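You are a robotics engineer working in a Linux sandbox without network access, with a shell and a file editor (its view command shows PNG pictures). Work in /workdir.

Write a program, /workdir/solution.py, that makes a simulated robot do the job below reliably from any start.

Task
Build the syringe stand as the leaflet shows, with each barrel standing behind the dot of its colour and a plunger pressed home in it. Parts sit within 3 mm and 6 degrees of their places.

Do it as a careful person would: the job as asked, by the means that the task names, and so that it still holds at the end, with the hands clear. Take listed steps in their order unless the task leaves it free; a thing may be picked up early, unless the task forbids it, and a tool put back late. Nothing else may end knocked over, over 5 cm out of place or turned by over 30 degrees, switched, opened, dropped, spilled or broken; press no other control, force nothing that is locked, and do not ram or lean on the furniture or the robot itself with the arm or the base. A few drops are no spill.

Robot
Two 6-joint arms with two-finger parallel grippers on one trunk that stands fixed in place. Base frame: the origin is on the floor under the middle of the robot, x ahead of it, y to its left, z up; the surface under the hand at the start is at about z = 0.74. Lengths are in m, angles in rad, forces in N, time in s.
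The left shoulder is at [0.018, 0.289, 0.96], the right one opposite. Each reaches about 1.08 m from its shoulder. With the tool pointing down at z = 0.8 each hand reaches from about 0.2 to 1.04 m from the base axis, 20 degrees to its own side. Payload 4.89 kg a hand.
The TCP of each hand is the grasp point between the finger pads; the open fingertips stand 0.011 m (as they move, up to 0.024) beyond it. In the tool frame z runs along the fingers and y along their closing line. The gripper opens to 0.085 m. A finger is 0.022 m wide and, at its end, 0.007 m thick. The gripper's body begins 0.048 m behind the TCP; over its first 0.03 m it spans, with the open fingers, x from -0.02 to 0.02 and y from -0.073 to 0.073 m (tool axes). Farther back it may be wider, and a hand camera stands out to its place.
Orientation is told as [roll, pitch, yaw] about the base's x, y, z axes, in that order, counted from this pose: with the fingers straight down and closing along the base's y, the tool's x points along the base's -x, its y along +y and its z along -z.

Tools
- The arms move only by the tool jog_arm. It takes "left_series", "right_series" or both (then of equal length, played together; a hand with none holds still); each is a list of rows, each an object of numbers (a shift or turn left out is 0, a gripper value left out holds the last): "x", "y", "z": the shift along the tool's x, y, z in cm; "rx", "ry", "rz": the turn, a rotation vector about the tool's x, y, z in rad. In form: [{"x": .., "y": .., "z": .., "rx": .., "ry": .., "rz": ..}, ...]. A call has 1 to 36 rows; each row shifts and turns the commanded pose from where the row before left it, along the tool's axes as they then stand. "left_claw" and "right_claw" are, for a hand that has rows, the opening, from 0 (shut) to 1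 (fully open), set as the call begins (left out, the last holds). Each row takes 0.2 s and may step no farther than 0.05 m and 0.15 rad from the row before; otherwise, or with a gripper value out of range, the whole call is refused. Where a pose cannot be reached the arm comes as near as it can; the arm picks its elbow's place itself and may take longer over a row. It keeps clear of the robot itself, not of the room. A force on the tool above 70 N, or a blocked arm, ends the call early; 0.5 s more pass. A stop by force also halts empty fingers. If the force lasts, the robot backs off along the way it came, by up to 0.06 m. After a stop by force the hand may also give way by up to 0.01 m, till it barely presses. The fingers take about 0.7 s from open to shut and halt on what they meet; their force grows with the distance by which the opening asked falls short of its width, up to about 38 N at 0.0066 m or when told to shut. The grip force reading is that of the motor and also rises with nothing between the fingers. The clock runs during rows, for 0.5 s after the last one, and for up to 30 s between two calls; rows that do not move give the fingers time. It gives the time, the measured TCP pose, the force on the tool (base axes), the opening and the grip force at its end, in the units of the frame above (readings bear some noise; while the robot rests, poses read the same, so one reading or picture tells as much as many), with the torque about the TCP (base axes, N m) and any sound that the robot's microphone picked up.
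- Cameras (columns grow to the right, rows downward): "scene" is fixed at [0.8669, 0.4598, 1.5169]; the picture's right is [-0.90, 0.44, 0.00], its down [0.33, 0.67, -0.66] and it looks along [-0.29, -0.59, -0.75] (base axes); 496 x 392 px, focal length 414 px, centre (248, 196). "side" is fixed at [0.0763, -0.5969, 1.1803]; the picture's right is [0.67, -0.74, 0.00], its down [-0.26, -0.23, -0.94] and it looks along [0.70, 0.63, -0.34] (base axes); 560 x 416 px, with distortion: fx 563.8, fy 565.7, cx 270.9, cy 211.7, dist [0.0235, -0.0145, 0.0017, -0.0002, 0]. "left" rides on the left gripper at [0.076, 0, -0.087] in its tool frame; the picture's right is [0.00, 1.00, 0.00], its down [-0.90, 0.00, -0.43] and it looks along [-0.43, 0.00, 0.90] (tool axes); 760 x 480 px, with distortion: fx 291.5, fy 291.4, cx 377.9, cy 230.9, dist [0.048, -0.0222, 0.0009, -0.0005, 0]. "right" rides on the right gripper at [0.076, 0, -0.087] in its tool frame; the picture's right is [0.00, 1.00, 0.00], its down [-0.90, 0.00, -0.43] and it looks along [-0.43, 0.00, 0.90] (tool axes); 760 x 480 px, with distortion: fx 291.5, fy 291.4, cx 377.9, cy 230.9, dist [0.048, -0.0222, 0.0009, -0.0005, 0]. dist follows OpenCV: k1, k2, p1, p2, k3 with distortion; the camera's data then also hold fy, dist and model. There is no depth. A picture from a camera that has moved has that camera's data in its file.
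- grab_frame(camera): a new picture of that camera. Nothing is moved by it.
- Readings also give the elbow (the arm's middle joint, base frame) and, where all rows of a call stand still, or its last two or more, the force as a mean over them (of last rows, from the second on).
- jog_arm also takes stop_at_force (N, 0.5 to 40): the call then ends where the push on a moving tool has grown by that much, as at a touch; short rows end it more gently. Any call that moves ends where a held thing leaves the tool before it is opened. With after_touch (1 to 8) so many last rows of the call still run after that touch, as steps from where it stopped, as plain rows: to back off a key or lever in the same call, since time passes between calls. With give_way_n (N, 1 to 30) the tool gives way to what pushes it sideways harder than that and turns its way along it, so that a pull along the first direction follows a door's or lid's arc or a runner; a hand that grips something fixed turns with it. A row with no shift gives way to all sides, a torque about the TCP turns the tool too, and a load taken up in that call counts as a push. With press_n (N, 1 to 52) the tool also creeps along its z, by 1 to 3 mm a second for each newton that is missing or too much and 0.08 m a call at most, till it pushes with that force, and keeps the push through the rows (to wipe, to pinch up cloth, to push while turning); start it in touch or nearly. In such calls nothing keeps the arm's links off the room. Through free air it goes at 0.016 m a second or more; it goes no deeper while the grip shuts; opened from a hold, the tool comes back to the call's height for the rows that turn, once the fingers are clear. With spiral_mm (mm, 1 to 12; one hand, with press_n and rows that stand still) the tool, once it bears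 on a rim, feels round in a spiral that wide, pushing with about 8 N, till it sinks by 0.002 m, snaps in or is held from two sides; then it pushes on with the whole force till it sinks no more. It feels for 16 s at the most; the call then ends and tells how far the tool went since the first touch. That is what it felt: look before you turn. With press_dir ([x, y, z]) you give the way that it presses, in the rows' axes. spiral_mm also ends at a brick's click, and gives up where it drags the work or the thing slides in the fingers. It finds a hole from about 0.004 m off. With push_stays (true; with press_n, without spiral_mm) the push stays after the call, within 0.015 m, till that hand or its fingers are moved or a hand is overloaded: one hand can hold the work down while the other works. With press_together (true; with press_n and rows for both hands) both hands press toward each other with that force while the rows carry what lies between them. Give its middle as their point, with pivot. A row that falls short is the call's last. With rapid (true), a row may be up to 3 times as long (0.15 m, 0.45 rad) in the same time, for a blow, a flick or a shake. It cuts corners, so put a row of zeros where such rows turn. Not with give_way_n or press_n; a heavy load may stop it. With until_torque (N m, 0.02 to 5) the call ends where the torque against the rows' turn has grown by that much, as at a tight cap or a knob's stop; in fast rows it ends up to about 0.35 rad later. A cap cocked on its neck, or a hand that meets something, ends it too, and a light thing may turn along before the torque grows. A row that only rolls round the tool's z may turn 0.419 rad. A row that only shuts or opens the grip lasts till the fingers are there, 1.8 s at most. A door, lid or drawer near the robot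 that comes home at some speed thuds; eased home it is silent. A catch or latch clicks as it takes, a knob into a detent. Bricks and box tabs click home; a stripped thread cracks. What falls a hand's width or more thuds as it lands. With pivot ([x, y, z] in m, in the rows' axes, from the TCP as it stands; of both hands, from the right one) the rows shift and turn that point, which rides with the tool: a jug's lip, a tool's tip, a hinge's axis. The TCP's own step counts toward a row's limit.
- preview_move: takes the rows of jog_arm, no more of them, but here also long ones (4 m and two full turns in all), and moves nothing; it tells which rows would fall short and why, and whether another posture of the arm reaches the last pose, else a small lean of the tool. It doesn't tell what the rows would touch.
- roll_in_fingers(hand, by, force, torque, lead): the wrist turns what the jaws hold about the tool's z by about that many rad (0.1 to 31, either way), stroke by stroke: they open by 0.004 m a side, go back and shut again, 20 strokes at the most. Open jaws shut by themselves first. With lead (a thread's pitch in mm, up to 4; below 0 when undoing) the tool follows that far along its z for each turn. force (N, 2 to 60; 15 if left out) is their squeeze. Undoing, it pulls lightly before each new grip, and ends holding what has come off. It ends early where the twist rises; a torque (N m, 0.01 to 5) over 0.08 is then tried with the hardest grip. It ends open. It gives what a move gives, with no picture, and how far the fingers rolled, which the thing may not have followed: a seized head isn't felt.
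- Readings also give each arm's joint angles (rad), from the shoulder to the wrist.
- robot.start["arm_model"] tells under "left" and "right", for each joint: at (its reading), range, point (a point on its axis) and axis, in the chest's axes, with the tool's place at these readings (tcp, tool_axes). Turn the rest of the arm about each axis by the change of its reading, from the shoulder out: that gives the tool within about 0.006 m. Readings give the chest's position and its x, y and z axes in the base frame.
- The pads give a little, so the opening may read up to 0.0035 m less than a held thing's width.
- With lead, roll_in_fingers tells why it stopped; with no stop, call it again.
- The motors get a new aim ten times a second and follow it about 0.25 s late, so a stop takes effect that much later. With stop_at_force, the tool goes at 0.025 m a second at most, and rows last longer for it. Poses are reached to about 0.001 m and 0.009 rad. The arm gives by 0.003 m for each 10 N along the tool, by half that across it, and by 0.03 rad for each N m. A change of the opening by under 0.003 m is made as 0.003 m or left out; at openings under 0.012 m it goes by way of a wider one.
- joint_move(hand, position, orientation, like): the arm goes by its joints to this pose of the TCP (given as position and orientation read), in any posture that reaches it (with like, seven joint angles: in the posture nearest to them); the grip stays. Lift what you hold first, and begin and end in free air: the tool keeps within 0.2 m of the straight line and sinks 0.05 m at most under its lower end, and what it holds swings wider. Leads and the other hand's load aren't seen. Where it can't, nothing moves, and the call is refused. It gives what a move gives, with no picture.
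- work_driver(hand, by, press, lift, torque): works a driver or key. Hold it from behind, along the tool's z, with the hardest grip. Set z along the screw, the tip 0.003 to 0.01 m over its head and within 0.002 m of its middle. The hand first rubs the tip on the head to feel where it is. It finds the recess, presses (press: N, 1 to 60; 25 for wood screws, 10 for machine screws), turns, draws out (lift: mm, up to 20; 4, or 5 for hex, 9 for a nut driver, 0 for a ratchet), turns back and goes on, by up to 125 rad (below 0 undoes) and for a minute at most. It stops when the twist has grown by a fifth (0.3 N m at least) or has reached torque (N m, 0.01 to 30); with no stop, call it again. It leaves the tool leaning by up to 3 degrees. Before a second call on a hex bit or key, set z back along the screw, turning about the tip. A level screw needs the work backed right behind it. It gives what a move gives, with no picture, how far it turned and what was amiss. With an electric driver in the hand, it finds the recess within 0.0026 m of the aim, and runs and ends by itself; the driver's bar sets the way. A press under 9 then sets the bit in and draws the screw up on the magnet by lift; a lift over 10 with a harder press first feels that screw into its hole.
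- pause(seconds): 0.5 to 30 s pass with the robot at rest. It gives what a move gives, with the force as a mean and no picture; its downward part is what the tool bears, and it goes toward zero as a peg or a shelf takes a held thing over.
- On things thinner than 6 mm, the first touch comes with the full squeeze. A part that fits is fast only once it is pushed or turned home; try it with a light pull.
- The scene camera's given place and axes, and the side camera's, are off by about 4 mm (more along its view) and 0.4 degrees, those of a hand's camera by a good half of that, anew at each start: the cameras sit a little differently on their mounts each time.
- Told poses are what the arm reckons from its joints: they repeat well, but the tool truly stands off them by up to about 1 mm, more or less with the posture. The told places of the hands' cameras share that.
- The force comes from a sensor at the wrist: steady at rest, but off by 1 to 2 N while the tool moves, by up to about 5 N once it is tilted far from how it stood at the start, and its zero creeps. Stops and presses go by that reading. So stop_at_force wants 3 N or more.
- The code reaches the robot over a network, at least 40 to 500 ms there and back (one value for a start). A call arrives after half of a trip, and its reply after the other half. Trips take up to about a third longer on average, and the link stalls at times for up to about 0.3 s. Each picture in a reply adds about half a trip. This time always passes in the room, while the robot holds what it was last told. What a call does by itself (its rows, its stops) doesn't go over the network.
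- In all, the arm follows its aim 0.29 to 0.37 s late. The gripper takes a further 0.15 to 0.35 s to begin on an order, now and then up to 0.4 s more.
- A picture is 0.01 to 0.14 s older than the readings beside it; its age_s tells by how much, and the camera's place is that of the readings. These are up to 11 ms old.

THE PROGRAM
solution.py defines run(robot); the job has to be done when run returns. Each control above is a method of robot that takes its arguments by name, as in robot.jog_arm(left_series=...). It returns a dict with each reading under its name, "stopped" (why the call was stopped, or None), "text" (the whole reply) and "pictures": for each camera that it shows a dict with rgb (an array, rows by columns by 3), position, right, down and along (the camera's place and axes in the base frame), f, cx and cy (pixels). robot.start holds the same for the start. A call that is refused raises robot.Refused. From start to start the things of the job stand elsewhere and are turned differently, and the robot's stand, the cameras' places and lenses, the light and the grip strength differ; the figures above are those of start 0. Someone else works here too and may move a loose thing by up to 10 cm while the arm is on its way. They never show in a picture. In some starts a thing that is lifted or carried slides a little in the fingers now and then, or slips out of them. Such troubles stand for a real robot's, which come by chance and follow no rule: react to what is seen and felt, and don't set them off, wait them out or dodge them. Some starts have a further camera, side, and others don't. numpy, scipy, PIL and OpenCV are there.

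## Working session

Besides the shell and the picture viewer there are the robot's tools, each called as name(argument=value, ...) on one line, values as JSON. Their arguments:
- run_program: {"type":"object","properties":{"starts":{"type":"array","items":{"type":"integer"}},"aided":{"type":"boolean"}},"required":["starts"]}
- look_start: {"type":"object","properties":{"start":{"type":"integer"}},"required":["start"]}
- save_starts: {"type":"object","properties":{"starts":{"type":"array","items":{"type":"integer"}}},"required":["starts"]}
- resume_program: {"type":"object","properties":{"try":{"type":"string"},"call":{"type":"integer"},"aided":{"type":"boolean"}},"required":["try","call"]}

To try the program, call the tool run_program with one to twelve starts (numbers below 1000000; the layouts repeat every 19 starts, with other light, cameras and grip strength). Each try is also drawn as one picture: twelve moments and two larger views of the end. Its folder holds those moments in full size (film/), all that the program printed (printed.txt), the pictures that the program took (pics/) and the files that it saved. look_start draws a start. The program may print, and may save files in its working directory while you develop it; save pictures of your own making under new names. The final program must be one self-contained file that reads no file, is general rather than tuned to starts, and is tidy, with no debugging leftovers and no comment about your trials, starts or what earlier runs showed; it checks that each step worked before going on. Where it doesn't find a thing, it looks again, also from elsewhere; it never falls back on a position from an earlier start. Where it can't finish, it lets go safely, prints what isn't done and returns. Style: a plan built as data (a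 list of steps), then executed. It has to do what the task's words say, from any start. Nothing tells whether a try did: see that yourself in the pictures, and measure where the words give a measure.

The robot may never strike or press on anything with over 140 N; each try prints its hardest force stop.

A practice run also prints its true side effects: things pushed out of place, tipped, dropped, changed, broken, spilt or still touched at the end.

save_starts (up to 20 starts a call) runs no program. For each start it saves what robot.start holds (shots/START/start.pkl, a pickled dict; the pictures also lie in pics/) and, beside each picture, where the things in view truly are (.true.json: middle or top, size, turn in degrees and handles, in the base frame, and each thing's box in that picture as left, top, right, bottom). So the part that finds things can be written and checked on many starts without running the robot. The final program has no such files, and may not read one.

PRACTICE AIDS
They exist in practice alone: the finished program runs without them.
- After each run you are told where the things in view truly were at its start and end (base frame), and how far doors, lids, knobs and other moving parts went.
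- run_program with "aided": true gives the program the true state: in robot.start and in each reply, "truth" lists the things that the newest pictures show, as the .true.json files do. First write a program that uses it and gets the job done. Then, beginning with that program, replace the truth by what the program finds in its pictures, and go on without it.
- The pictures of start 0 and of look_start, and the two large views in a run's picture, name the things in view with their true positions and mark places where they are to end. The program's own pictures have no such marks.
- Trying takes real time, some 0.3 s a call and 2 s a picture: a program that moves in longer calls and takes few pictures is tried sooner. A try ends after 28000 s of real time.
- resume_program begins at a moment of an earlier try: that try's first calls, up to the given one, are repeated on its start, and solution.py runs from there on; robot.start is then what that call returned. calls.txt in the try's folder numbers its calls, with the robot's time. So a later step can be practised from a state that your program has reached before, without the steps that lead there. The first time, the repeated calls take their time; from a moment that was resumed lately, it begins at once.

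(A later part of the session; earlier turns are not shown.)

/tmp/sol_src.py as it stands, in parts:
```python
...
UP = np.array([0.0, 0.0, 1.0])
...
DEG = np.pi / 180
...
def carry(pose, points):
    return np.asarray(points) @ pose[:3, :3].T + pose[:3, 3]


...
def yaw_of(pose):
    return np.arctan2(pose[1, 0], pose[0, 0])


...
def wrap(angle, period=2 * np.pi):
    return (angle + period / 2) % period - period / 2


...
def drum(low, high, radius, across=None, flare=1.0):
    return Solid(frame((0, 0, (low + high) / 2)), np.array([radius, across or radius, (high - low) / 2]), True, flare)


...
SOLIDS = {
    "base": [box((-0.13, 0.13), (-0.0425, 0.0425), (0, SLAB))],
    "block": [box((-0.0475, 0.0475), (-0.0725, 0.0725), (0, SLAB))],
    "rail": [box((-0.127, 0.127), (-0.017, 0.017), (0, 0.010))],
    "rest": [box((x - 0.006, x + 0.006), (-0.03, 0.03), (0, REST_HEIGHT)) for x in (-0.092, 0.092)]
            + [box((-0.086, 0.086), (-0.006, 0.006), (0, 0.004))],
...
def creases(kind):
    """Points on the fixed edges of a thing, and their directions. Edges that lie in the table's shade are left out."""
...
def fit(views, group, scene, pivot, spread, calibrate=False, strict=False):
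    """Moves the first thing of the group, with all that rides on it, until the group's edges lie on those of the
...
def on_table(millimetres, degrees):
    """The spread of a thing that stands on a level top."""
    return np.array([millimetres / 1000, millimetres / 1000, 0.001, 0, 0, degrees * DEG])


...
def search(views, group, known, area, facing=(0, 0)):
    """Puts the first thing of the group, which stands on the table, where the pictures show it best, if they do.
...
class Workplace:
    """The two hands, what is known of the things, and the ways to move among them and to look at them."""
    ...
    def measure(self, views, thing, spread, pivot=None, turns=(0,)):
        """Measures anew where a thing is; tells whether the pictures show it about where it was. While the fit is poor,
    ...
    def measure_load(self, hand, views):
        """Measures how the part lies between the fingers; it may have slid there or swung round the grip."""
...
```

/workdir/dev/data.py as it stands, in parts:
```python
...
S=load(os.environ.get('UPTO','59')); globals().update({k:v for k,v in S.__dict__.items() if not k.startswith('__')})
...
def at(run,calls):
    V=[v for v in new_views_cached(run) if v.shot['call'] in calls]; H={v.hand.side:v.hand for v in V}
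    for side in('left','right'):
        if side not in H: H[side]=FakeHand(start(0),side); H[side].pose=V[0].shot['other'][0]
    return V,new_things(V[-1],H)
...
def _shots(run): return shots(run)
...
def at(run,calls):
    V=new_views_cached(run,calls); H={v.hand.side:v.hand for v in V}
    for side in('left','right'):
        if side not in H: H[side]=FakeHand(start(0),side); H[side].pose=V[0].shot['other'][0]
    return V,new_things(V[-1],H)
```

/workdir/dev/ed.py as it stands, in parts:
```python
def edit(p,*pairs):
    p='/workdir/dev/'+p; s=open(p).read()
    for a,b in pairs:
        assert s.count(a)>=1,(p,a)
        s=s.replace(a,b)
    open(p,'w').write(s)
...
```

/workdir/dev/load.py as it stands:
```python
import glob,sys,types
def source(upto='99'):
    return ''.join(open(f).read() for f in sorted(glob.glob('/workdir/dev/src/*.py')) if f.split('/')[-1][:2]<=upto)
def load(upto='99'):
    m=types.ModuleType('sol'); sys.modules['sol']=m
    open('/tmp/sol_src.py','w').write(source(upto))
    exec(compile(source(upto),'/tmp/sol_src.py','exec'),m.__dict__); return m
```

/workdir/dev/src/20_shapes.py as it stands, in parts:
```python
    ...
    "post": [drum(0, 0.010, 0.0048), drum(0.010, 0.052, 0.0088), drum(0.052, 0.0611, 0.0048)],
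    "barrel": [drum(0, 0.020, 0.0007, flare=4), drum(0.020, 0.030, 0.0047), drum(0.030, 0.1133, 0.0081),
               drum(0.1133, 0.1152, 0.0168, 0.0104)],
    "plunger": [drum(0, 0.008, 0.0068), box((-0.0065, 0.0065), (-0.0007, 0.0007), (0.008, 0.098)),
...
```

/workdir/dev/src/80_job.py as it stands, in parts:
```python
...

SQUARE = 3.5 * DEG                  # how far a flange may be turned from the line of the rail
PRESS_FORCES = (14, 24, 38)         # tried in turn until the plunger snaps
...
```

```bash
cd /workdir/dev; A='[(.0170,.0102),(.0169,.0104,.1133,.1152,.0084),(.0170,.0104,.1133,.1152,.0084),(.0170,.0104,.1133,.1149,.0084),(.0170,.0104,.1130,.1150,.0084),(.0170,.0104,.1133,.1152,.0087),(.0170,.0102,.1128,.1152,.0084),(.0170,.0105,.1137,.1150,.0084)]'; export OMP_NUM_THREADS=1; (timeout 560 python t_flange.py 0 "$A" > /tmp/f0.txt 2>&1 &  timeout 560 python t_flange.py 1 "$A" > /tmp/f1.txt 2>&1; wait); cat /tmp/f0.txt /tmp/f1.txt
```

```text
(0.017, 0.0102) 232 mean -0.28 sd 1.05 p95 2.0 max 3.4 q 0.872
(0.017, 0.0104, 0.1133, 0.1152, 0.0084) 232 mean -0.23 sd 0.84 p95 1.7 max 2.7 q 0.915
(0.017, 0.0104, 0.113, 0.115, 0.0084) 232 mean -0.23 sd 0.82 p95 1.6 max 2.8 q 0.912
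(0.017, 0.0102, 0.1128, 0.1152, 0.0084) 232 mean -0.28 sd 0.85 p95 1.8 max 3.1 q 0.906
(0.0169, 0.0104, 0.1133, 0.1152, 0.0084) 232 mean -0.20 sd 0.89 p95 1.9 max 2.8 q 0.918
(0.017, 0.0104, 0.1133, 0.1149, 0.0084) 232 mean -0.20 sd 0.92 p95 1.9 max 2.6 q 0.905
(0.017, 0.0104, 0.1133, 0.1152, 0.0087) 232 mean -0.11 sd 0.84 p95 1.7 max 2.7 q 0.929
(0.017, 0.0105, 0.1137, 0.115, 0.0084) 232 mean -0.15 sd 0.97 p95 1.8 max 2.7 q 0.900
```

```bash
cd /workdir/dev; python - <<'E'
import glob,re,numpy as np
R=[];n=0
for f in sorted(glob.glob('/workdir/runs/0[234][1789]_*/log.txt')):
    L=open(f).read().split('\n'); n+=any('== inspect' in l for l in L)
    for i,l in enumerate(L):
        m=re.search(r'== square the (\w+) barrel',l)
        if m and i+1<len(L) and '==' not in L[i+1] and 'VERDICT' not in L[i+1]:
            sk=[(float(x[2]),float(x[2])-float(x[1])) for k in L[i+1:i+16] if (x:=re.search(m[1]+r' barrel.*dyaw (\S+).*skew (\S+)',k))]
            if len(sk)>=2 and 'll' in L[i+1][:30]+'ll' and not any('== inspect' in k for k in L[i+1:i+3]): R.append((sk[0][0],sk[1][0],round(sk[1][1],1)))
R=[r for r in R]; print(n,len(R)); print(R)
E
cat > t_rad.py <<'E'
import os,glob; os.environ['UPTO']='99'
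from data import *
import data
SETS=[]
for d in sorted(glob.glob('/workdir/runs/041_*/log.txt'))[int(sys.argv[1])::2]:
    run=d.split('/')[-2]; sh=data._shots(run)
    for a,b in zip(sh,sh[1:]):
        if 'barrel' in a['step'] and a['tag']==b['tag'] and a['tag'].endswith('line_up/views') and a['side']!=b['side'] and b['call']==a['call']+1:
            V,th=at(run,[a['call'],b['call']]); V[1].correction=b['anchor']; p=[t for t in th if t.holder is V[0].hand]
            T=[u for s in (a,b) for u in s['truth'] if u['name']=='syringe barrel']; Bs=[u for s in (a,b) for u in s['truth'] if u['name']=='syringe stand base']
            if p and Bs:
                p=p[0]; W=Workplace.__new__(Workplace); W.things=th; W.base=th[0]; W.measure(V,th[0],on_table(1.5,.5)); V[0].hand.load=p
                u=min(T,key=lambda u:np.linalg.norm(u['centre']-p.middle)); SETS.append((V,W,p,p.place,u['centre']+carry(th[0].pose,.018*UP)-Bs[0]['centre'],u['yaw']))
for a,r in ((.0168,.0081),(.017,.0084),(.017,.0087)):
    S.SOLIDS['barrel'][3]=drum(.1131,.1151,a,.0104); S.SOLIDS['barrel'][2]=drum(.030,.1131,r); S.creases.cache_clear(); E=[]
    for V,W,p,pl,c,y in SETS:
        p.place=pl; W.measure_load(V[0].hand,V); E.append(np.r_[(p.middle-c)*1e3,wrap(yaw_of(p.pose)-y*DEG,np.pi)/DEG,fit(V,[p],W.things,p.pose,np.full(6,1e-6))])
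    print(a,r,len(E),'mean',np.round(np.mean(E,0),2),'sd',np.round(np.std(E,0),2),flush=True)
E
export OMP_NUM_THREADS=1; (timeout 560 python t_rad.py 0 > /tmp/f0.txt 2>&1 &  timeout 560 python t_rad.py 1 > /tmp/f1.txt 2>&1; wait); cat /tmp/f0.txt /tmp/f1.txt
```

```text
43 94
[(6.1, 0.4, 0.7), (-13.8, 3.7, 2.0), (1.2, 2.2, 1.0), (2.2, 2.7, 1.0), (9.9, -3.4, -2.0), (5.9, -1.8, 0.1), (-6.2, 0.0, 2.1), (-1.6, -3.7, -1.9), (-2.5, -0.3, 1.1), (-4.5, -0.4, -1.6), (5.8, -3.0, -1.5), (7.6, -0.6, 0.1), (-0.6, -0.3, 0.0), (10.8, 1.4, 2.1), (5.3, -2.6, -0.9), (-2.6, -0.1, 1.0), (-14.9, 1.7, 1.2), (1.7, 1.6, 1.1), (6.0, 0.3, 0.2), (-24.3, 1.1, 1.7), (9.1, -0.4, -1.3), (-0.4, -3.3, -3.4), (5.4, 1.0, 0.4), (1.0, 1.1, 0.4), (13.5, 1.6, 0.5), (15.0, -0.7, -0.2), (18.4, -0.7, -0.4), (-0.7, 0.4, -0.5), (-4.0, -0.9, 0.5), (5.9, 0.4, 0.5), (7.9, -0.7, 0.5), (5.7, 0.3, 0.4), (0.3, 0.2, 0.4), (6.2, 0.1, 0.5), (8.9, 1.5, 0.5), (-6.2, -0.4, -0.3), (-0.4, -1.2, -0.2), (17.3, 0.3, 0.8), (6.8, -0.9, -0.3), (-0.9, 0.4, -0.4), (10.3, 1.8, 0.6), (-6.3, -0.1, -0.7), (-9.6, -0.1, 0.8), (-0.1, -0.1, 0.8), (6.1, -0.4, -1.2), (4.6, -0.3, 0.7), (-0.3, 0.2, 0.7), (6.3, 0.1, -0.3), (2.9, 0.9, -0.3), (-4.6, 0.1, -0.8), (-5.7, 0.3, -0.2), (0.3, 0.3, -0.3), (-6.0, -0.4, -0.2), (7.6, 0.3, -0.3), (-1.9, -2.7, -1.3), (-4.3, -0.6, -0.4), (8.1, -2.5, 0.5), (6.6, -1.1, -1.1), (-2.7, -1.3, -0.2), (3.2, 0.9, -0.2), (9.0, -0.2, 0.5), (-4.7, -0.3, -0.3), (-0.3, -0.4, -0.2), (3.3, -0.2, -0.2), (6.3, -0.8, -0.2), (8.5, 0.0, -1.0), (5.3, 0.6, 1.0), (-4.3, -0.9, 0.3), (-3.7, -0.5, 0.3), (-13.7, -1.5, -2.0), (-3.7, 0.6, 0.0), (-4.4, -0.1, 0.9), (3.1, -1.8, -0.1), (7.7, -0.7, -0.5), (-0.7, 0.1, -0.4), (9.3, -0.4, -0.5), (-2.7, -0.2, 1.5), (-4.0, 0.2, 0.4), (-6.2, -0.6, 0.6), (4.5, 0.9, 0.4), (-6.6, 2.5, 0.4), (-5.7, 1.4, 1.2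), (10.0, -0.7, -0.1), (2.5, 0.7, 0.8), (4.6, 0.6, 0.9), (-3.3, -0.9, 1.0), (6.3, -0.7, 0.0), (6.7, -1.2, 0.1), (8.1, 0.1, 1.0), (-5.6, -0.2, 1.1), (4.9, 0.3, 0.7), (15.7, -0.6, 0.5), (9.2, -1.1, -0.5), (-5.3, -0.6, 0.3)]
0.0168 0.0081 25 mean [-0.29  0.05  0.12  0.31  0.87] sd [0.57 0.59 0.48 1.59 0.04]
0.017 0.0084 25 mean [-0.21  0.03  0.22  0.3   0.87] sd [0.56 0.56 0.4  1.57 0.04]
0.017 0.0087 25 mean [-0.15  0.02  0.27  0.28  0.83] sd [0.53 0.56 0.39 1.58 0.04]
0.0168 0.0081 30 mean [-0.14  0.07  0.07  0.24  0.88] sd [0.42 0.62 0.42 0.9  0.05]
0.017 0.0084 30 mean [-0.07 -0.01  0.12  0.22  0.87] sd [0.35 0.58 0.38 0.92 0.05]
0.017 0.0087 30 mean [ 0.03 -0.03  0.13  0.22  0.85] sd [0.32 0.53 0.38 0.9  0.07]
```

```bash
cd /workdir/dev; python - <<'E'
from ed import edit
edit('src/20_shapes.py',
('drum(0.030, 0.1133, 0.0081),\n               drum(0.1133, 0.1152, 0.0168, 0.0104)]','drum(0.030, 0.1131, 0.0084),\n               drum(0.1131, 0.1151, 0.017, 0.0104)]'))
edit('src/80_job.py',('SQUARE = 3.5 * DEG                  #','SQUARE = 3 * DEG                    #'))
E
cd ..; rm -rf dev/src_041; cp -r dev/src dev/src_041; dev/build.sh; cd dev; timeout 500 python t_plan.py 2>&1 | tail -8 | cut -c1-200
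```

```text
(no output)
```

run_program(starts=[3014,3021,3023,3024,3025,3026,3028,3038,3039,3045,3046,3063], aided=true)

```text
start 3014: the program ran to its end; ended at 920 s after 374 calls; force stops 0; side effects: none; picture: runs/042_start3014/film.png
truly, at the start (base frame, m): syringe stand base middle [0.921, 0.019, 0.758], turned -84.0 degrees; stand post middle [0.822, 0.278, 0.797], turned -97.0 degrees; stand post middle [0.819, -0.25, 0.797], turned -92.0 degrees; stand rail middle [0.767, -0.036, 0.757], turned -62.0 degrees; syringe barrel middle [0.872, -0.276, 0.805], turned -2.0 degrees; syringe barrel middle [0.928, 0.29, 0.805], turned -97.0 degrees; syringe barrel middle [0.923, -0.228, 0.805], turned -92.0 degrees; syringe barrel middle [0.872, 0.246, 0.805], turned -7.0 degrees; syringe plunger middle [0.922, -0.278, 0.794], turned -92.0 degrees; syringe plunger middle [0.922, 0.24, 0.794], turned -97.0 degrees; syringe plunger middle [0.874, -0.226, 0.794], turned -92.0 degrees; syringe plunger middle [0.879, 0.296, 0.794], turned -97.0 degrees; drying block middle [0.874, 0.271, 0.758], turned -97.0 degrees; rail rest middle [0.767, -0.036, 0.746], turned -62.0 degrees
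truly, at the end (base frame, m): syringe stand base middle [0.92, 0.019, 0.758], turned -84.0 degrees; stand post middle [0.919, 0.132, 0.797], turned -98.0 degrees; stand post middle [0.942, -0.091, 0.797], turned -84.0 degrees; stand rail middle [0.93, 0.02, 0.823], turned -84.0 degrees; syringe barrel middle [0.923, 0.088, 0.805], turned -85.0 degrees; syringe barrel middle [0.928, 0.043, 0.805], turned -86.0 degrees; syringe barrel middle [0.932, -0.002, 0.805], turned -81.0 degrees; syringe barrel middle [0.937, -0.048, 0.805], turned -85.0 degrees; syringe plunger middle [0.937, -0.048, 0.83], turned -85.0 degrees; syringe plunger middle [0.923, 0.088, 0.83], turned -118.0 degrees; syringe plunger middle [0.932, -0.002, 0.83], turned -96.0 degrees; syringe plunger middle [0.928, 0.043, 0.83], turned -94.0 degrees
=None, colour='', stands=[]), array([[ 1.00000000e+00,  3.87244942e-17, -2.39666693e-17,
        -6.87191540e-02],
       [ 3.20215930e-17,  1.00000000e+00, -1.52144740e-17,
         1.00090870e-02],
       [-2.86148396e-17, -8.21204797e-17,  1.00000000e+00,
         7.00000000e-03],
       [ 0.00000000e+00,  0.00000000e+00,  0.00000000e+00,
         1.00000000e+00]])), (Thing(kind='base', place=array([[ 0.10248403,  0.99473465,  0.        ,  0.91982715],
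       [-0.99473465,  0.10248403, -0.        ,  0.02030567],
       [-0.        ,  0.        ,  1.        ,  0.73990012],
       [ 0.        ,  0.        ,  0.        ,  1.        ]]), holder=None, colour='', stands=[]), array([[ 1.00000000e+00,  3.87244942e-17, -2.39666693e-17,
        -2.27191540e-02],
       [ 3.20215930e-17,  1.00000000e+00, -1.52144740e-17,
         1.00090870e-02],
       [-2.86148396e-17, -8.21204797e-17,  1.00000000e+00,
         7.00000000e-03],
       [ 0.00000000e+00,  0.00000000e+00,  0.00000000e+00,
         1.00000000e+00]])), (Thing(kind='base', place=array([[ 0.10248403,  0.99473465,  0.        ,  0.91982715],
       [-0.99473465,  0.10248403, -0.        ,  0.02030567],
       [-0.        ,  0.        ,  1.        ,  0.73990012],
       [ 0.        ,  0.        ,  0.        ,  1.        ]]), holder=None, colour='', stands=[]), array([[ 1.00000000e+00,  3.87244942e-17, -2.39666693e-17,
         2.32808460e-02],
       [ 3.20215930e-17,  1.00000000e+00, -1.52144740e-17,
         1.00090870e-02],
       [-2.86148396e-17, -8.21204797e-17,  1.00000000e+00,
         7.00000000e-03],
       [ 0.00000000e+00,  0.00000000e+00,  0.00000000e+00,
         1.00000000e+00]])), (Thing(kind='base', place=array([[ 0.10248403,  0.99473465,  0.        ,  0.91982715],
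       [-0.99473465,  0.10248403, -0.        ,  0.02030567],
       [-0.        ,  0.        ,  1.        ,  0.73990012],
       [ 0.        ,  0.        ,  0.        ,  1.        ]]), holder=None, colour='', stands=[]), array([[ 1.00000000e+00,  3.87244942e-17, -2.39666693e-17,
         6.92808460e-02],
       [ 3.20215930e-17,  1.00000000e+00, -1.52144740e-17,
         1.00090870e-02],
       [-2.86148396e-17, -8.21204797e-17,  1.00000000e+00,
         7.00000000e-03],
       [ 0.00000000e+00,  0.00000000e+00,  0.00000000e+00,
         1.00000000e+00]]))]) is not in list.
CRASH build in the yellow barrel RuntimeError('too many setbacks')
VERDICT True po1.0 po0.5 ra0.1 ba0.9/-1 ba0.7/-2 ba1.0/3 ba0.8/-1 pl0.8 pl0.5 pl0.9 pl0.6

start 3021: the program ran to its end; ended at 993 s after 351 calls; force stops 0; side effects: none; picture: runs/042_start3021/film.png
truly, at the start (base frame, m): syringe stand base middle [0.749, -0.083, 0.758], turned -78.0 degrees; stand post middle [0.626, 0.181, 0.797], turned -63.0 degrees; stand post middle [0.697, -0.341, 0.797], turned -66.0 degrees; stand rail middle [0.583, -0.148, 0.757], turned -85.0 degrees; syringe barrel middle [0.756, -0.341, 0.805], turned 24.0 degrees; syringe barrel middle [0.707, 0.251, 0.805], turned -63.0 degrees; syringe barrel middle [0.781, -0.275, 0.805], turned -66.0 degrees; syringe barrel middle [0.686, 0.184, 0.805], turned 27.0 degrees; syringe plunger middle [0.802, -0.321, 0.794], turned -66.0 degrees; syringe plunger middle [0.73, 0.206, 0.794], turned -63.0 degrees; syringe plunger middle [0.736, -0.296, 0.794], turned -66.0 degrees; syringe plunger middle [0.663, 0.228, 0.794], turned -63.0 degrees; drying block middle [0.672, 0.205, 0.758], turned -63.0 degrees; drying block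 middle [0.744, -0.319, 0.758], turned -66.0 degrees; rail rest middle [0.583, -0.148, 0.746], turned -85.0 degrees
truly, at the end (base frame, m): syringe stand base middle [0.749, -0.083, 0.758], turned -78.0 degrees; stand post middle [0.736, 0.028, 0.797], turned -63.0 degrees; stand post middle [0.782, -0.191, 0.797], turned -64.0 degrees; stand rail middle [0.759, -0.081, 0.823], turned -78.0 degrees; syringe barrel middle [0.745, -0.013, 0.805], turned 103.0 degrees; syringe barrel middle [0.754, -0.059, 0.805], turned -79.0 degrees; syringe barrel middle [0.764, -0.104, 0.805], turned -80.0 degrees; syringe barrel middle [0.774, -0.148, 0.805], turned -79.0 degrees; syringe plunger middle [0.774, -0.148, 0.83], turned -55.0 degrees; syringe plunger middle [0.745, -0.013, 0.83], turned -89.0 degrees; syringe plunger middle [0.764, -0.104, 0.83], turned -52.0 degrees; syringe plunger middle [0.754, -0.059, 0.83], turned -97.0 degrees; rail rest middle [0.583, -0.148, 0.746], turned -85.0 degrees; drying block middle [0.672, 0.205, 0.758], turned -63.0 degrees
The stand is built.
VERDICT True po0.8 po0.6 ra0.2 ba0.9/1 ba0.8/-1 ba0.9/-2 ba1.1/-1 pl0.8 pl0.6 pl0.8 pl1.0

start 3023: the program ran to its end; ended at 1120 s after 408 calls; force stops 0; side effects: none; picture: runs/042_start3023/film.png
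truly, at the start (base frame, m): syringe stand base middle [0.826, 0.055, 0.758], turned -75.0 degrees; stand post middle [0.626, 0.28, 0.797], turned -79.0 degrees; stand post middle [0.72, -0.18, 0.797], turned -116.0 degrees; stand rail middle [0.626, 0.055, 0.757], turned -82.0 degrees; syringe barrel middle [0.757, -0.226, 0.805], turned -26.0 degrees; syringe barrel middle [0.723, 0.325, 0.805], turned -79.0 degrees; syringe barrel middle [0.824, -0.204, 0.805], turned -116.0 degrees; syringe barrel middle [0.684, 0.266, 0.805], turned 11.0 degrees; syringe plunger middle [0.802, -0.249, 0.794], turned -116.0 degrees; syringe plunger middle [0.733, 0.276, 0.794], turned -79.0 degrees; syringe plunger middle [0.78, -0.182, 0.794], turned -116.0 degrees; syringe plunger middle [0.674, 0.315, 0.794], turned -79.0 degrees; drying block middle [0.677, 0.29, 0.758], turned -79.0 degrees; rail rest middle [0.626, 0.055, 0.746], turned -82.0 degrees; drying block middle [0.767, -0.203, 0.758], turned -116.0 degrees
truly, at the end (base frame, m): syringe stand base middle [0.826, 0.055, 0.758], turned -75.0 degrees; stand post middle [0.807, 0.166, 0.797], turned -107.0 degrees; stand post middle [0.864, -0.051, 0.797], turned -106.0 degrees; stand rail middle [0.836, 0.058, 0.823], turned -75.0 degrees; syringe barrel middle [0.818, 0.125, 0.805], turned -77.0 degrees; syringe barrel middle [0.83, 0.08, 0.805], turned -76.0 degrees; syringe barrel middle [0.841, 0.035, 0.805], turned -75.0 degrees; syringe barrel middle [0.853, -0.009, 0.805], turned -75.0 degrees; syringe plunger middle [0.853, -0.009, 0.83], turned -102.0 degrees; syringe plunger middle [0.818, 0.125, 0.83], turned -95.0 degrees; syringe plunger middle [0.841, 0.035, 0.83], turned -93.0 degrees;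 syringe plunger middle [0.83, 0.08, 0.83], turned -103.0 degrees; drying block middle [0.677, 0.289, 0.758], turned -78.0 degrees
Setback while trying to square the green barrel: the flange of the green barrel is still askew.
The stand is built.
VERDICT True po0.5 po0.8 ra0.5 ba0.9/-2 ba0.6/-1 ba0.9/0 ba0.7/0 pl0.8 pl0.4 pl0.8 pl0.6

start 3024: the program ran to its end; ended at 1005 s after 379 calls; force stops 0; side effects: none; picture: runs/042_start3024/film.png
truly, at the start (base frame, m): syringe stand base middle [0.814, 0.091, 0.758], turned -94.0 degrees; stand post middle [0.59, 0.345, 0.797], turned -103.0 degrees; stand post middle [0.719, -0.157, 0.797], turned -62.0 degrees; stand rail middle [0.655, 0.088, 0.757], turned -114.0 degrees; syringe barrel middle [0.779, -0.154, 0.805], turned 28.0 degrees; syringe barrel middle [0.697, 0.347, 0.805], turned -103.0 degrees; syringe barrel middle [0.8, -0.086, 0.805], turned -62.0 degrees; syringe barrel middle [0.637, 0.309, 0.805], turned -13.0 degrees; syringe plunger middle [0.823, -0.131, 0.794], turned -62.0 degrees; syringe plunger middle [0.686, 0.298, 0.794], turned -103.0 degrees; syringe plunger middle [0.755, -0.11, 0.794], turned -62.0 degrees; syringe plunger middle [0.648, 0.358, 0.794], turned -103.0 degrees; drying block middle [0.641, 0.334, 0.758], turned -103.0 degrees; drying block middle [0.765, -0.133, 0.758], turned -62.0 degrees; rail rest middle [0.655, 0.088, 0.746], turned -114.0 degrees
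truly, at the end (base frame, m): syringe stand base middle [0.814, 0.091, 0.758], turned -94.0 degrees; stand post middle [0.832, 0.202, 0.797], turned -124.0 degrees; stand post middle [0.816, -0.021, 0.797], turned -109.0 degrees; stand rail middle [0.824, 0.09, 0.823], turned 86.0 degrees; syringe barrel middle [0.829, 0.159, 0.805], turned 85.0 degrees; syringe barrel middle [0.826, 0.114, 0.805], turned -93.0 degrees; syringe barrel middle [0.822, 0.067, 0.805], turned -94.0 degrees; syringe barrel middle [0.819, 0.021, 0.805], turned -93.0 degrees; syringe plunger middle [0.819, 0.021, 0.83], turned -70.0 degrees; syringe plunger middle [0.829, 0.159, 0.83], turned -120.0 degrees; syringe plunger middle [0.822, 0.067, 0.83], turned -63.0 degrees; syringe plunger middle [0.826, 0.114, 0.83], turned -107.0 degrees; drying block middle [0.641, 0.334, 0.758], turned -103.0 degrees
The stand is built.
VERDICT True po0.3 po0.5 ra0.3 ba0.6/-1 ba1.0/1 ba0.7/0 ba0.7/1 pl0.4 pl0.9 pl0.6 pl0.6

start 3025: the program ran to its end; ended at 1056 s after 412 calls; force stops 0; side effects: none; picture: runs/042_start3025/film.png
truly, at the start (base frame, m): syringe stand base middle [0.836, 0.006, 0.758], turned -69.0 degrees; stand post middle [0.761, 0.269, 0.797], turned -91.0 degrees; stand post middle [0.813, -0.277, 0.797], turned -76.0 degrees; stand rail middle [0.677, 0.007, 0.757], turned -96.0 degrees; syringe barrel middle [0.871, -0.288, 0.805], turned 14.0 degrees; syringe barrel middle [0.866, 0.292, 0.805], turned -91.0 degrees; syringe barrel middle [0.907, -0.227, 0.805], turned -76.0 degrees; syringe barrel middle [0.815, 0.243, 0.805], turned -1.0 degrees; syringe plunger middle [0.92, -0.276, 0.794], turned -76.0 degrees; syringe plunger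 middle [0.865, 0.242, 0.794], turned -91.0 degrees; syringe plunger middle [0.859, -0.24, 0.794], turned -76.0 degrees; syringe plunger middle [0.816, 0.293, 0.794], turned -91.0 degrees; drying block middle [0.813, 0.268, 0.758], turned -91.0 degrees; drying block middle [0.863, -0.264, 0.758], turned -76.0 degrees; rail rest middle [0.677, 0.007, 0.746], turned -96.0 degrees
truly, at the end (base frame, m): syringe stand base middle [0.836, 0.006, 0.758], turned -69.0 degrees; stand post middle [0.805, 0.115, 0.797], turned -99.0 degrees; stand post middle [0.884, -0.095, 0.797], turned -69.0 degrees; stand rail middle [0.845, 0.01, 0.823], turned -69.0 degrees; syringe barrel middle [0.82, 0.075, 0.805], turned -72.0 degrees; syringe barrel middle [0.837, 0.032, 0.805], turned -67.0 degrees; syringe barrel middle [0.853, -0.012, 0.805], turned -73.0 degrees; syringe barrel middle [0.869, -0.055, 0.805], turned -70.0 degrees; syringe plunger middle [0.869, -0.055, 0.83], turned -45.0 degrees; syringe plunger middle [0.82, 0.075, 0.83], turned -100.0 degrees; syringe plunger middle [0.853, -0.012, 0.83], turned -52.0 degrees; syringe plunger middle [0.837, 0.032, 0.83], turned -102.0 degrees
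The stand is built.
VERDICT True po0.9 po1.5 ra0.5 ba1.3/-3 ba1.1/2 ba0.8/-4 ba1.2/-1 pl1.2 pl1.0 pl0.6 pl1.1

start 3026: the program ran to its end; ended at 895 s after 368 calls; force stops 0; side effects: none; picture: runs/042_start3026/film.png
truly, at the start (base frame, m): syringe stand base middle [0.705, 0.078, 0.758], turned -86.0 degrees; stand post middle [0.624, 0.308, 0.797], turned -78.0 degrees; stand post middle [0.694, -0.155, 0.797], turned -103.0 degrees; stand rail middle [0.593, 0.05, 0.757], turned -96.0 degrees; syringe barrel middle [0.741, -0.191, 0.805], turned -13.0 degrees; syringe barrel middle [0.72, 0.355, 0.805], turned -78.0 degrees; syringe barrel middle [0.801, -0.154, 0.805], turned -103.0 degrees; syringe barrel middle [0.682, 0.296, 0.805], turned 12.0 degrees; syringe plunger middle [0.79, -0.202, 0.794], turned -103.0 degrees; syringe plunger middle [0.731, 0.306, 0.794], turned -78.0 degrees; syringe plunger middle [0.753, -0.142, 0.794], turned -103.0 degrees; syringe plunger middle [0.671, 0.344, 0.794], turned -78.0 degrees; drying block middle [0.674, 0.32, 0.758], turned -78.0 degrees; drying block middle [0.745, -0.166, 0.758], turned -103.0 degrees; rail rest middle [0.593, 0.05, 0.746], turned -96.0 degrees; syringe leaflet middle [0.907, 0.204, 0.873], turned -85.0 degrees
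truly, at the end (base frame, m): syringe stand base middle [0.705, 0.077, 0.758], turned -87.0 degrees; stand post middle [0.708, 0.19, 0.797], turned -87.0 degrees; stand post middle [0.721, -0.034, 0.797], turned -118.0 degrees; stand rail middle [0.714, 0.078, 0.823], turned -86.0 degrees; syringe barrel middle [0.71, 0.147, 0.805], turned 97.0 degrees; syringe barrel middle [0.713, 0.101, 0.805], turned -86.0 degrees; syringe barrel middle [0.716, 0.055, 0.805], turned -86.0 degrees; syringe barrel middle [0.718, 0.01, 0.805], turned -86.0 degrees; syringe plunger middle [0.718, 0.01, 0.83], turned -103.0 degrees; syringe plunger middle [0.71, 0.147, 0.83], turned -60.0 degrees; syringe plunger middle [0.716, 0.055, 0.83], turned -111.0 degrees; syringe plunger middle [0.713, 0.101, 0.83], turned -73.0 degrees; drying block middle [0.674, 0.32, 0.758], turned -78.0 degrees
The stand is built.
VERDICT True po1.3 po0.4 ra1.1 ba1.6/4 ba1.1/1 ba0.7/1 ba1.6/1 pl1.5 pl1.0 pl0.5 pl1.5

start 3028: the program ran to its end; ended at 991 s after 383 calls; force stops 0; side effects: none; picture: runs/042_start3028/film.png
truly, at the start (base frame, m): syringe stand base middle [0.752, 0.032, 0.758], turned -75.0 degrees; stand post middle [0.633, 0.26, 0.797], turned -65.0 degrees; stand post middle [0.668, -0.187, 0.797], turned -112.0 degrees; stand rail middle [0.579, 0.046, 0.757], turned -120.0 degrees; syringe barrel middle [0.709, -0.23, 0.805], turned -22.0 degrees; syringe barrel middle [0.718, 0.326, 0.805], turned -65.0 degrees; syringe barrel middle [0.774, -0.202, 0.805], turned -112.0 degrees; syringe barrel middle [0.693, 0.259, 0.805], turned 25.0 degrees; syringe plunger middle [0.755, -0.248, 0.794], turned -112.0 degrees; syringe plunger middle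 [0.738, 0.28, 0.794], turned -65.0 degrees; syringe plunger middle [0.727, -0.184, 0.794], turned -112.0 degrees; syringe plunger middle [0.672, 0.305, 0.794], turned -65.0 degrees; drying block middle [0.681, 0.281, 0.758], turned -65.0 degrees; drying block middle [0.716, -0.206, 0.758], turned -112.0 degrees; rail rest middle [0.579, 0.046, 0.746], turned -120.0 degrees
truly, at the end (base frame, m): syringe stand base middle [0.752, 0.032, 0.758], turned -75.0 degrees; stand post middle [0.733, 0.143, 0.797], turned -73.0 degrees; stand post middle [0.79, -0.073, 0.797], turned -108.0 degrees; stand rail middle [0.761, 0.035, 0.823], turned -76.0 degrees; syringe barrel middle [0.744, 0.102, 0.805], turned -76.0 degrees; syringe barrel middle [0.755, 0.057, 0.805], turned -75.0 degrees; syringe barrel middle [0.767, 0.013, 0.805], turned -75.0 degrees; syringe barrel middle [0.779, -0.032, 0.805], turned -75.0 degrees; syringe plunger middle [0.779, -0.032, 0.83], turned -93.0 degrees; syringe plunger middle [0.744, 0.102, 0.83], turned -102.0 degrees; syringe plunger middle [0.767, 0.013, 0.83], turned -99.0 degrees; syringe plunger middle [0.755, 0.057, 0.83], turned -97.0 degrees; drying block middle [0.681, 0.281, 0.758], turned -65.0 degrees
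The stand is built.
VERDICT True po0.5 po0.9 ra0.8 ba0.9/-1 ba0.9/0 ba1.0/0 ba0.7/0 pl0.8 pl0.8 pl0.9 pl0.6

start 3038: the program ran to its end; ended at 965 s after 359 calls; force stops 0; side effects: none; picture: runs/042_start3038/film.png
truly, at the start (base frame, m): syringe stand base middle [0.745, -0.131, 0.758], turned 68.0 degrees; stand post middle [0.694, 0.101, 0.797], turned -50.0 degrees; stand post middle [0.666, -0.351, 0.797], turned -104.0 degrees; stand rail middle [0.559, -0.123, 0.757], turned -101.0 degrees; syringe barrel middle [0.713, -0.388, 0.805], turned -14.0 degrees; syringe barrel middle [0.758, 0.187, 0.805], turned -50.0 degrees; syringe barrel middle [0.773, -0.352, 0.805], turned -104.0 degrees; syringe barrel middle [0.751, 0.116, 0.805], turned 40.0 degrees; syringe plunger middle [0.761, -0.4, 0.794], turned -104.0 degrees; syringe plunger middle [0.79, 0.148, 0.794], turned -50.0 degrees; syringe plunger middle [0.725, -0.34, 0.794], turned -104.0 degrees; syringe plunger middle [0.719, 0.155, 0.794], turned -50.0 degrees; drying block middle [0.734, 0.134, 0.758], turned -50.0 degrees; drying block middle [0.717, -0.364, 0.758], turned -104.0 degrees; rail rest middle [0.559, -0.123, 0.746], turned -101.0 degrees
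truly, at the end (base frame, m): syringe stand base middle [0.745, -0.131, 0.758], turned 68.0 degrees; stand post middle [0.778, -0.023, 0.797], turned -53.0 degrees; stand post middle [0.693, -0.231, 0.797], turned -83.0 degrees; stand rail middle [0.735, -0.127, 0.823], turned -112.0 degrees; syringe barrel middle [0.709, -0.191, 0.805], turned 69.0 degrees; syringe barrel middle [0.727, -0.148, 0.805], turned -111.0 degrees; syringe barrel middle [0.744, -0.106, 0.805], turned -112.0 degrees; syringe barrel middle [0.762, -0.063, 0.805], turned 70.0 degrees; syringe plunger middle [0.709, -0.191, 0.83], turned -92.0 degrees; syringe plunger middle [0.762, -0.063, 0.83], turned -86.0 degrees; syringe plunger middle [0.727, -0.148, 0.83], turned -89.0 degrees; syringe plunger middle [0.744, -0.106, 0.83], turned -40.0 degrees; rail rest middle [0.557, -0.123, 0.746], turned -100.0 degrees
The stand is built.
VERDICT True po0.8 po0.6 ra0.8 ba1.0/1 ba0.8/1 ba0.6/0 ba0.7/2 pl0.9 pl0.6 pl0.4 pl0.6

start 3039: the program ran to its end; ended at 967 s after 374 calls; force stops 0; side effects: none; picture: runs/042_start3039/film.png
truly, at the start (base frame, m): syringe stand base middle [0.745, -0.051, 0.758], turned 114.0 degrees; stand post middle [0.618, 0.24, 0.797], turned -111.0 degrees; stand post middle [0.65, -0.326, 0.797], turned -94.0 degrees; stand rail middle [0.567, -0.083, 0.757], turned -76.0 degrees; syringe barrel middle [0.702, -0.354, 0.805], turned -4.0 degrees; syringe barrel middle [0.724, 0.227, 0.805], turned -111.0 degrees; syringe barrel middle [0.756, -0.308, 0.805], turned -94.0 degrees; syringe barrel middle [0.659, 0.198, 0.805], turned -21.0 degrees; syringe plunger middle [0.752, -0.358, 0.794], turned -94.0 degrees; syringe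 plunger middle [0.706, 0.18, 0.794], turned -111.0 degrees; syringe plunger middle [0.706, -0.304, 0.794], turned -94.0 degrees; syringe plunger middle [0.677, 0.245, 0.794], turned -111.0 degrees; drying block middle [0.666, 0.222, 0.758], turned -111.0 degrees; rail rest middle [0.567, -0.083, 0.746], turned -76.0 degrees; drying block middle [0.702, -0.329, 0.758], turned -94.0 degrees
truly, at the end (base frame, m): syringe stand base middle [0.745, -0.051, 0.758], turned 114.0 degrees; stand post middle [0.69, 0.047, 0.797], turned -110.0 degrees; stand post middle [0.782, -0.157, 0.797], turned -80.0 degrees; stand rail middle [0.736, -0.055, 0.823], turned -66.0 degrees; syringe barrel middle [0.764, -0.117, 0.805], turned -67.0 degrees; syringe barrel middle [0.745, -0.076, 0.805], turned 113.0 degrees; syringe barrel middle [0.726, -0.034, 0.805], turned -67.0 degrees; syringe barrel middle [0.708, 0.008, 0.805], turned -65.0 degrees; syringe plunger middle [0.764, -0.117, 0.83], turned -80.0 degrees; syringe plunger middle [0.708, 0.008, 0.83], turned -138.0 degrees; syringe plunger middle [0.745, -0.076, 0.83], turned -92.0 degrees; syringe plunger middle [0.726, -0.034, 0.83], turned -140.0 degrees; drying block middle [0.666, 0.222, 0.758], turned -110.0 degrees; drying block middle [0.702, -0.33, 0.758], turned -94.0 degrees
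The stand is built.
VERDICT True po0.7 po0.5 ra0.2 ba1.2/-1 ba0.6/-1 ba0.7/-1 ba0.5/1 pl1.1 pl0.3 pl0.6 pl0.3

start 3045: the program ran to its end; ended at 931 s after 396 calls; force stops 0; side effects: none; picture: runs/042_start3045/film.png
truly, at the start (base frame, m): syringe stand base middle [0.705, 0.078, 0.758], turned -86.0 degrees; stand post middle [0.624, 0.308, 0.797], turned -78.0 degrees; stand post middle [0.694, -0.155, 0.797], turned -103.0 degrees; stand rail middle [0.593, 0.05, 0.757], turned -96.0 degrees; syringe barrel middle [0.741, -0.191, 0.805], turned -13.0 degrees; syringe barrel middle [0.72, 0.355, 0.805], turned -78.0 degrees; syringe barrel middle [0.801, -0.154, 0.805], turned -103.0 degrees; syringe barrel middle [0.682, 0.296, 0.805], turned 12.0 degrees; syringe plunger middle [0.79, -0.202, 0.794], turned -103.0 degrees; syringe plunger middle [0.731, 0.306, 0.794], turned -78.0 degrees; syringe plunger middle [0.753, -0.142, 0.794], turned -103.0 degrees; syringe plunger middle [0.671, 0.344, 0.794], turned -78.0 degrees; drying block middle [0.674, 0.32, 0.758], turned -78.0 degrees; drying block middle [0.745, -0.166, 0.758], turned -103.0 degrees; syringe leaflet middle [0.907, 0.204, 0.873], turned -85.0 degrees; rail rest middle [0.593, 0.05, 0.746], turned -96.0 degrees
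truly, at the end (base frame, m): syringe stand base middle [0.705, 0.078, 0.758], turned -86.0 degrees; stand post middle [0.708, 0.19, 0.797], turned -116.0 degrees; stand post middle [0.723, -0.033, 0.797], turned -119.0 degrees; stand rail middle [0.716, 0.078, 0.823], turned -86.0 degrees; syringe barrel middle [0.711, 0.147, 0.805], turned 94.0 degrees; syringe barrel middle [0.714, 0.101, 0.805], turned -85.0 degrees; syringe barrel middle [0.717, 0.056, 0.805], turned -86.0 degrees; syringe barrel middle [0.72, 0.01, 0.805], turned -84.0 degrees; syringe plunger middle [0.72, 0.01, 0.83], turned -97.0 degrees; syringe plunger middle [0.711, 0.147, 0.83], turned -57.0 degrees; syringe plunger middle [0.717, 0.056, 0.83], turned -114.0 degrees; syringe plunger middle [0.714, 0.101, 0.83], turned -42.0 degrees; drying block middle [0.674, 0.32, 0.758], turned -78.0 degrees
The stand is built.
VERDICT True po1.0 po0.3 ra1.2 ba1.1/0 ba1.0/1 ba0.7/0 ba0.6/2 pl1.0 pl0.9 pl0.5 pl0.4

start 3046: the program ran to its end; ended at 1005 s after 368 calls; force stops 0; side effects: none; picture: runs/042_start3046/film.png
truly, at the start (base frame, m): syringe stand base middle [0.668, -0.072, 0.758], turned 90.0 degrees; stand post middle [0.588, 0.169, 0.797], turned -103.0 degrees; stand post middle [0.6, -0.351, 0.797], turned -71.0 degrees; stand rail middle [0.509, -0.057, 0.757], turned -84.0 degrees; syringe barrel middle [0.659, -0.356, 0.805], turned 19.0 degrees; syringe barrel middle [0.695, 0.17, 0.805], turned -103.0 degrees; syringe barrel middle [0.689, -0.293, 0.805], turned -71.0 degrees; syringe barrel middle [0.635, 0.133, 0.805], turned -13.0 degrees; syringe plunger middle [0.706, -0.34, 0.794], turned -71.0 degrees; syringe plunger middle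 [0.684, 0.122, 0.794], turned -103.0 degrees; syringe plunger middle [0.642, -0.309, 0.794], turned -71.0 degrees; syringe plunger middle [0.646, 0.181, 0.794], turned -103.0 degrees; drying block middle [0.649, -0.334, 0.758], turned -71.0 degrees; drying block middle [0.639, 0.157, 0.758], turned -103.0 degrees; rail rest middle [0.509, -0.057, 0.746], turned -84.0 degrees; syringe leaflet middle [0.934, -0.057, 0.873], turned -111.0 degrees
truly, at the end (base frame, m): syringe stand base middle [0.668, -0.072, 0.758], turned 90.0 degrees; stand post middle [0.659, 0.04, 0.797], turned -105.0 degrees; stand post middle [0.658, -0.184, 0.797], turned -62.0 degrees; stand rail middle [0.658, -0.072, 0.823], turned -90.0 degrees; syringe barrel middle [0.658, -0.141, 0.805], turned 90.0 degrees; syringe barrel middle [0.658, -0.095, 0.805], turned -89.0 degrees; syringe barrel middle [0.658, -0.049, 0.805], turned -93.0 degrees; syringe barrel middle [0.659, -0.003, 0.805], turned -90.0 degrees; syringe plunger middle [0.658, -0.141, 0.83], turned -69.0 degrees; syringe plunger middle [0.659, -0.003, 0.83], turned -102.0 degrees; syringe plunger middle [0.658, -0.095, 0.83], turned -61.0 degrees; syringe plunger middle [0.658, -0.049, 0.83], turned -120.0 degrees; drying block middle [0.649, -0.334, 0.758], turned -71.0 degrees; drying block middle [0.639, 0.157, 0.758], turned -103.0 degrees
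The stand is built.
VERDICT True po0.3 po1.0 ra0.0 ba0.5/0 ba0.5/1 ba0.5/-3 ba1.1/0 pl0.2 pl0.2 pl0.2 pl1.0

start 3063: the program ran to its end; ended at 1007 s after 367 calls; force stops 0; side effects: none; picture: runs/042_start3063/film.png
truly, at the start (base frame, m): syringe stand base middle [0.836, 0.006, 0.758], turned -69.0 degrees; stand post middle [0.761, 0.269, 0.797], turned -91.0 degrees; stand post middle [0.813, -0.277, 0.797], turned -76.0 degrees; stand rail middle [0.677, 0.007, 0.757], turned -96.0 degrees; syringe barrel middle [0.871, -0.288, 0.805], turned 14.0 degrees; syringe barrel middle [0.866, 0.292, 0.805], turned -91.0 degrees; syringe barrel middle [0.907, -0.227, 0.805], turned -76.0 degrees; syringe barrel middle [0.815, 0.243, 0.805], turned -1.0 degrees; syringe plunger middle [0.92, -0.276, 0.794], turned -76.0 degrees; syringe plunger middle [0.865, 0.242, 0.794], turned -91.0 degrees; syringe plunger middle [0.859, -0.24, 0.794], turned -76.0 degrees; syringe plunger middle [0.816, 0.293, 0.794], turned -91.0 degrees; drying block middle [0.813, 0.268, 0.758], turned -91.0 degrees; drying block middle [0.863, -0.264, 0.758], turned -76.0 degrees; rail rest middle [0.677, 0.007, 0.746], turned -96.0 degrees
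truly, at the end (base frame, m): syringe stand base middle [0.836, 0.006, 0.758], turned -69.0 degrees; stand post middle [0.805, 0.115, 0.797], turned -99.0 degrees; stand post middle [0.885, -0.095, 0.797], turned -69.0 degrees; stand rail middle [0.845, 0.01, 0.823], turned -69.0 degrees; syringe barrel middle [0.82, 0.074, 0.805], turned -70.0 degrees; syringe barrel middle [0.837, 0.032, 0.805], turned -68.0 degrees; syringe barrel middle [0.853, -0.011, 0.805], turned -71.0 degrees; syringe barrel middle [0.87, -0.054, 0.805], turned -71.0 degrees; syringe plunger middle [0.87, -0.054, 0.83], turned -36.0 degrees; syringe plunger middle [0.82, 0.074, 0.83], turned -91.0 degrees; syringe plunger middle [0.853, -0.011, 0.83], turned -54.0 degrees; syringe plunger middle [0.837, 0.032, 0.83], turned -83.0 degrees
The stand is built.
VERDICT True po0.9 po0.5 ra0.5 ba0.8/-1 ba1.1/1 ba1.2/-2 ba1.0/-2 pl0.7 pl1.0 pl1.1 pl0.9
```

```bash
cd /workdir; grep -n -E '!!!!|MISSING|sought' runs/042_start3014/log.txt | cut -c1-220 | head -50; wc -l runs/042_start3014/log.txt; ls dev/src; wc -l dev/src/*
```

```text
271: 865.2 345     track ll yellow barrel q 0.42 c 0.15 err  -1.0   0.7  -0.6 rel  -0.8  -0.6  -0.5 dyaw -1.5 lean 0.2/0 skew -3.4 MISSING
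272: 865.2 345 !!!! track the yellow barrel is not where it was fits [0.09 0.42 0.15]
280: 895.0 359 !!!! build_in the yellow barrel cannot be found fits [0.09 0.42 0.15]
289 runs/042_start3014/log.txt
10_geometry.py
20_shapes.py
30_planning.py
40_camera.py
45_fit.py
50_search.py
60_hand.py
70_workplace.py
80_job.py
90_plan.py
   117 dev/src/10_geometry.py
   256 dev/src/20_shapes.py
   241 dev/src/30_planning.py
   121 dev/src/40_camera.py
   132 dev/src/45_fit.py
   272 dev/src/50_search.py
   130 dev/src/60_hand.py
   409 dev/src/70_workplace.py
   378 dev/src/80_job.py
    78 dev/src/90_plan.py
  2134 total
```

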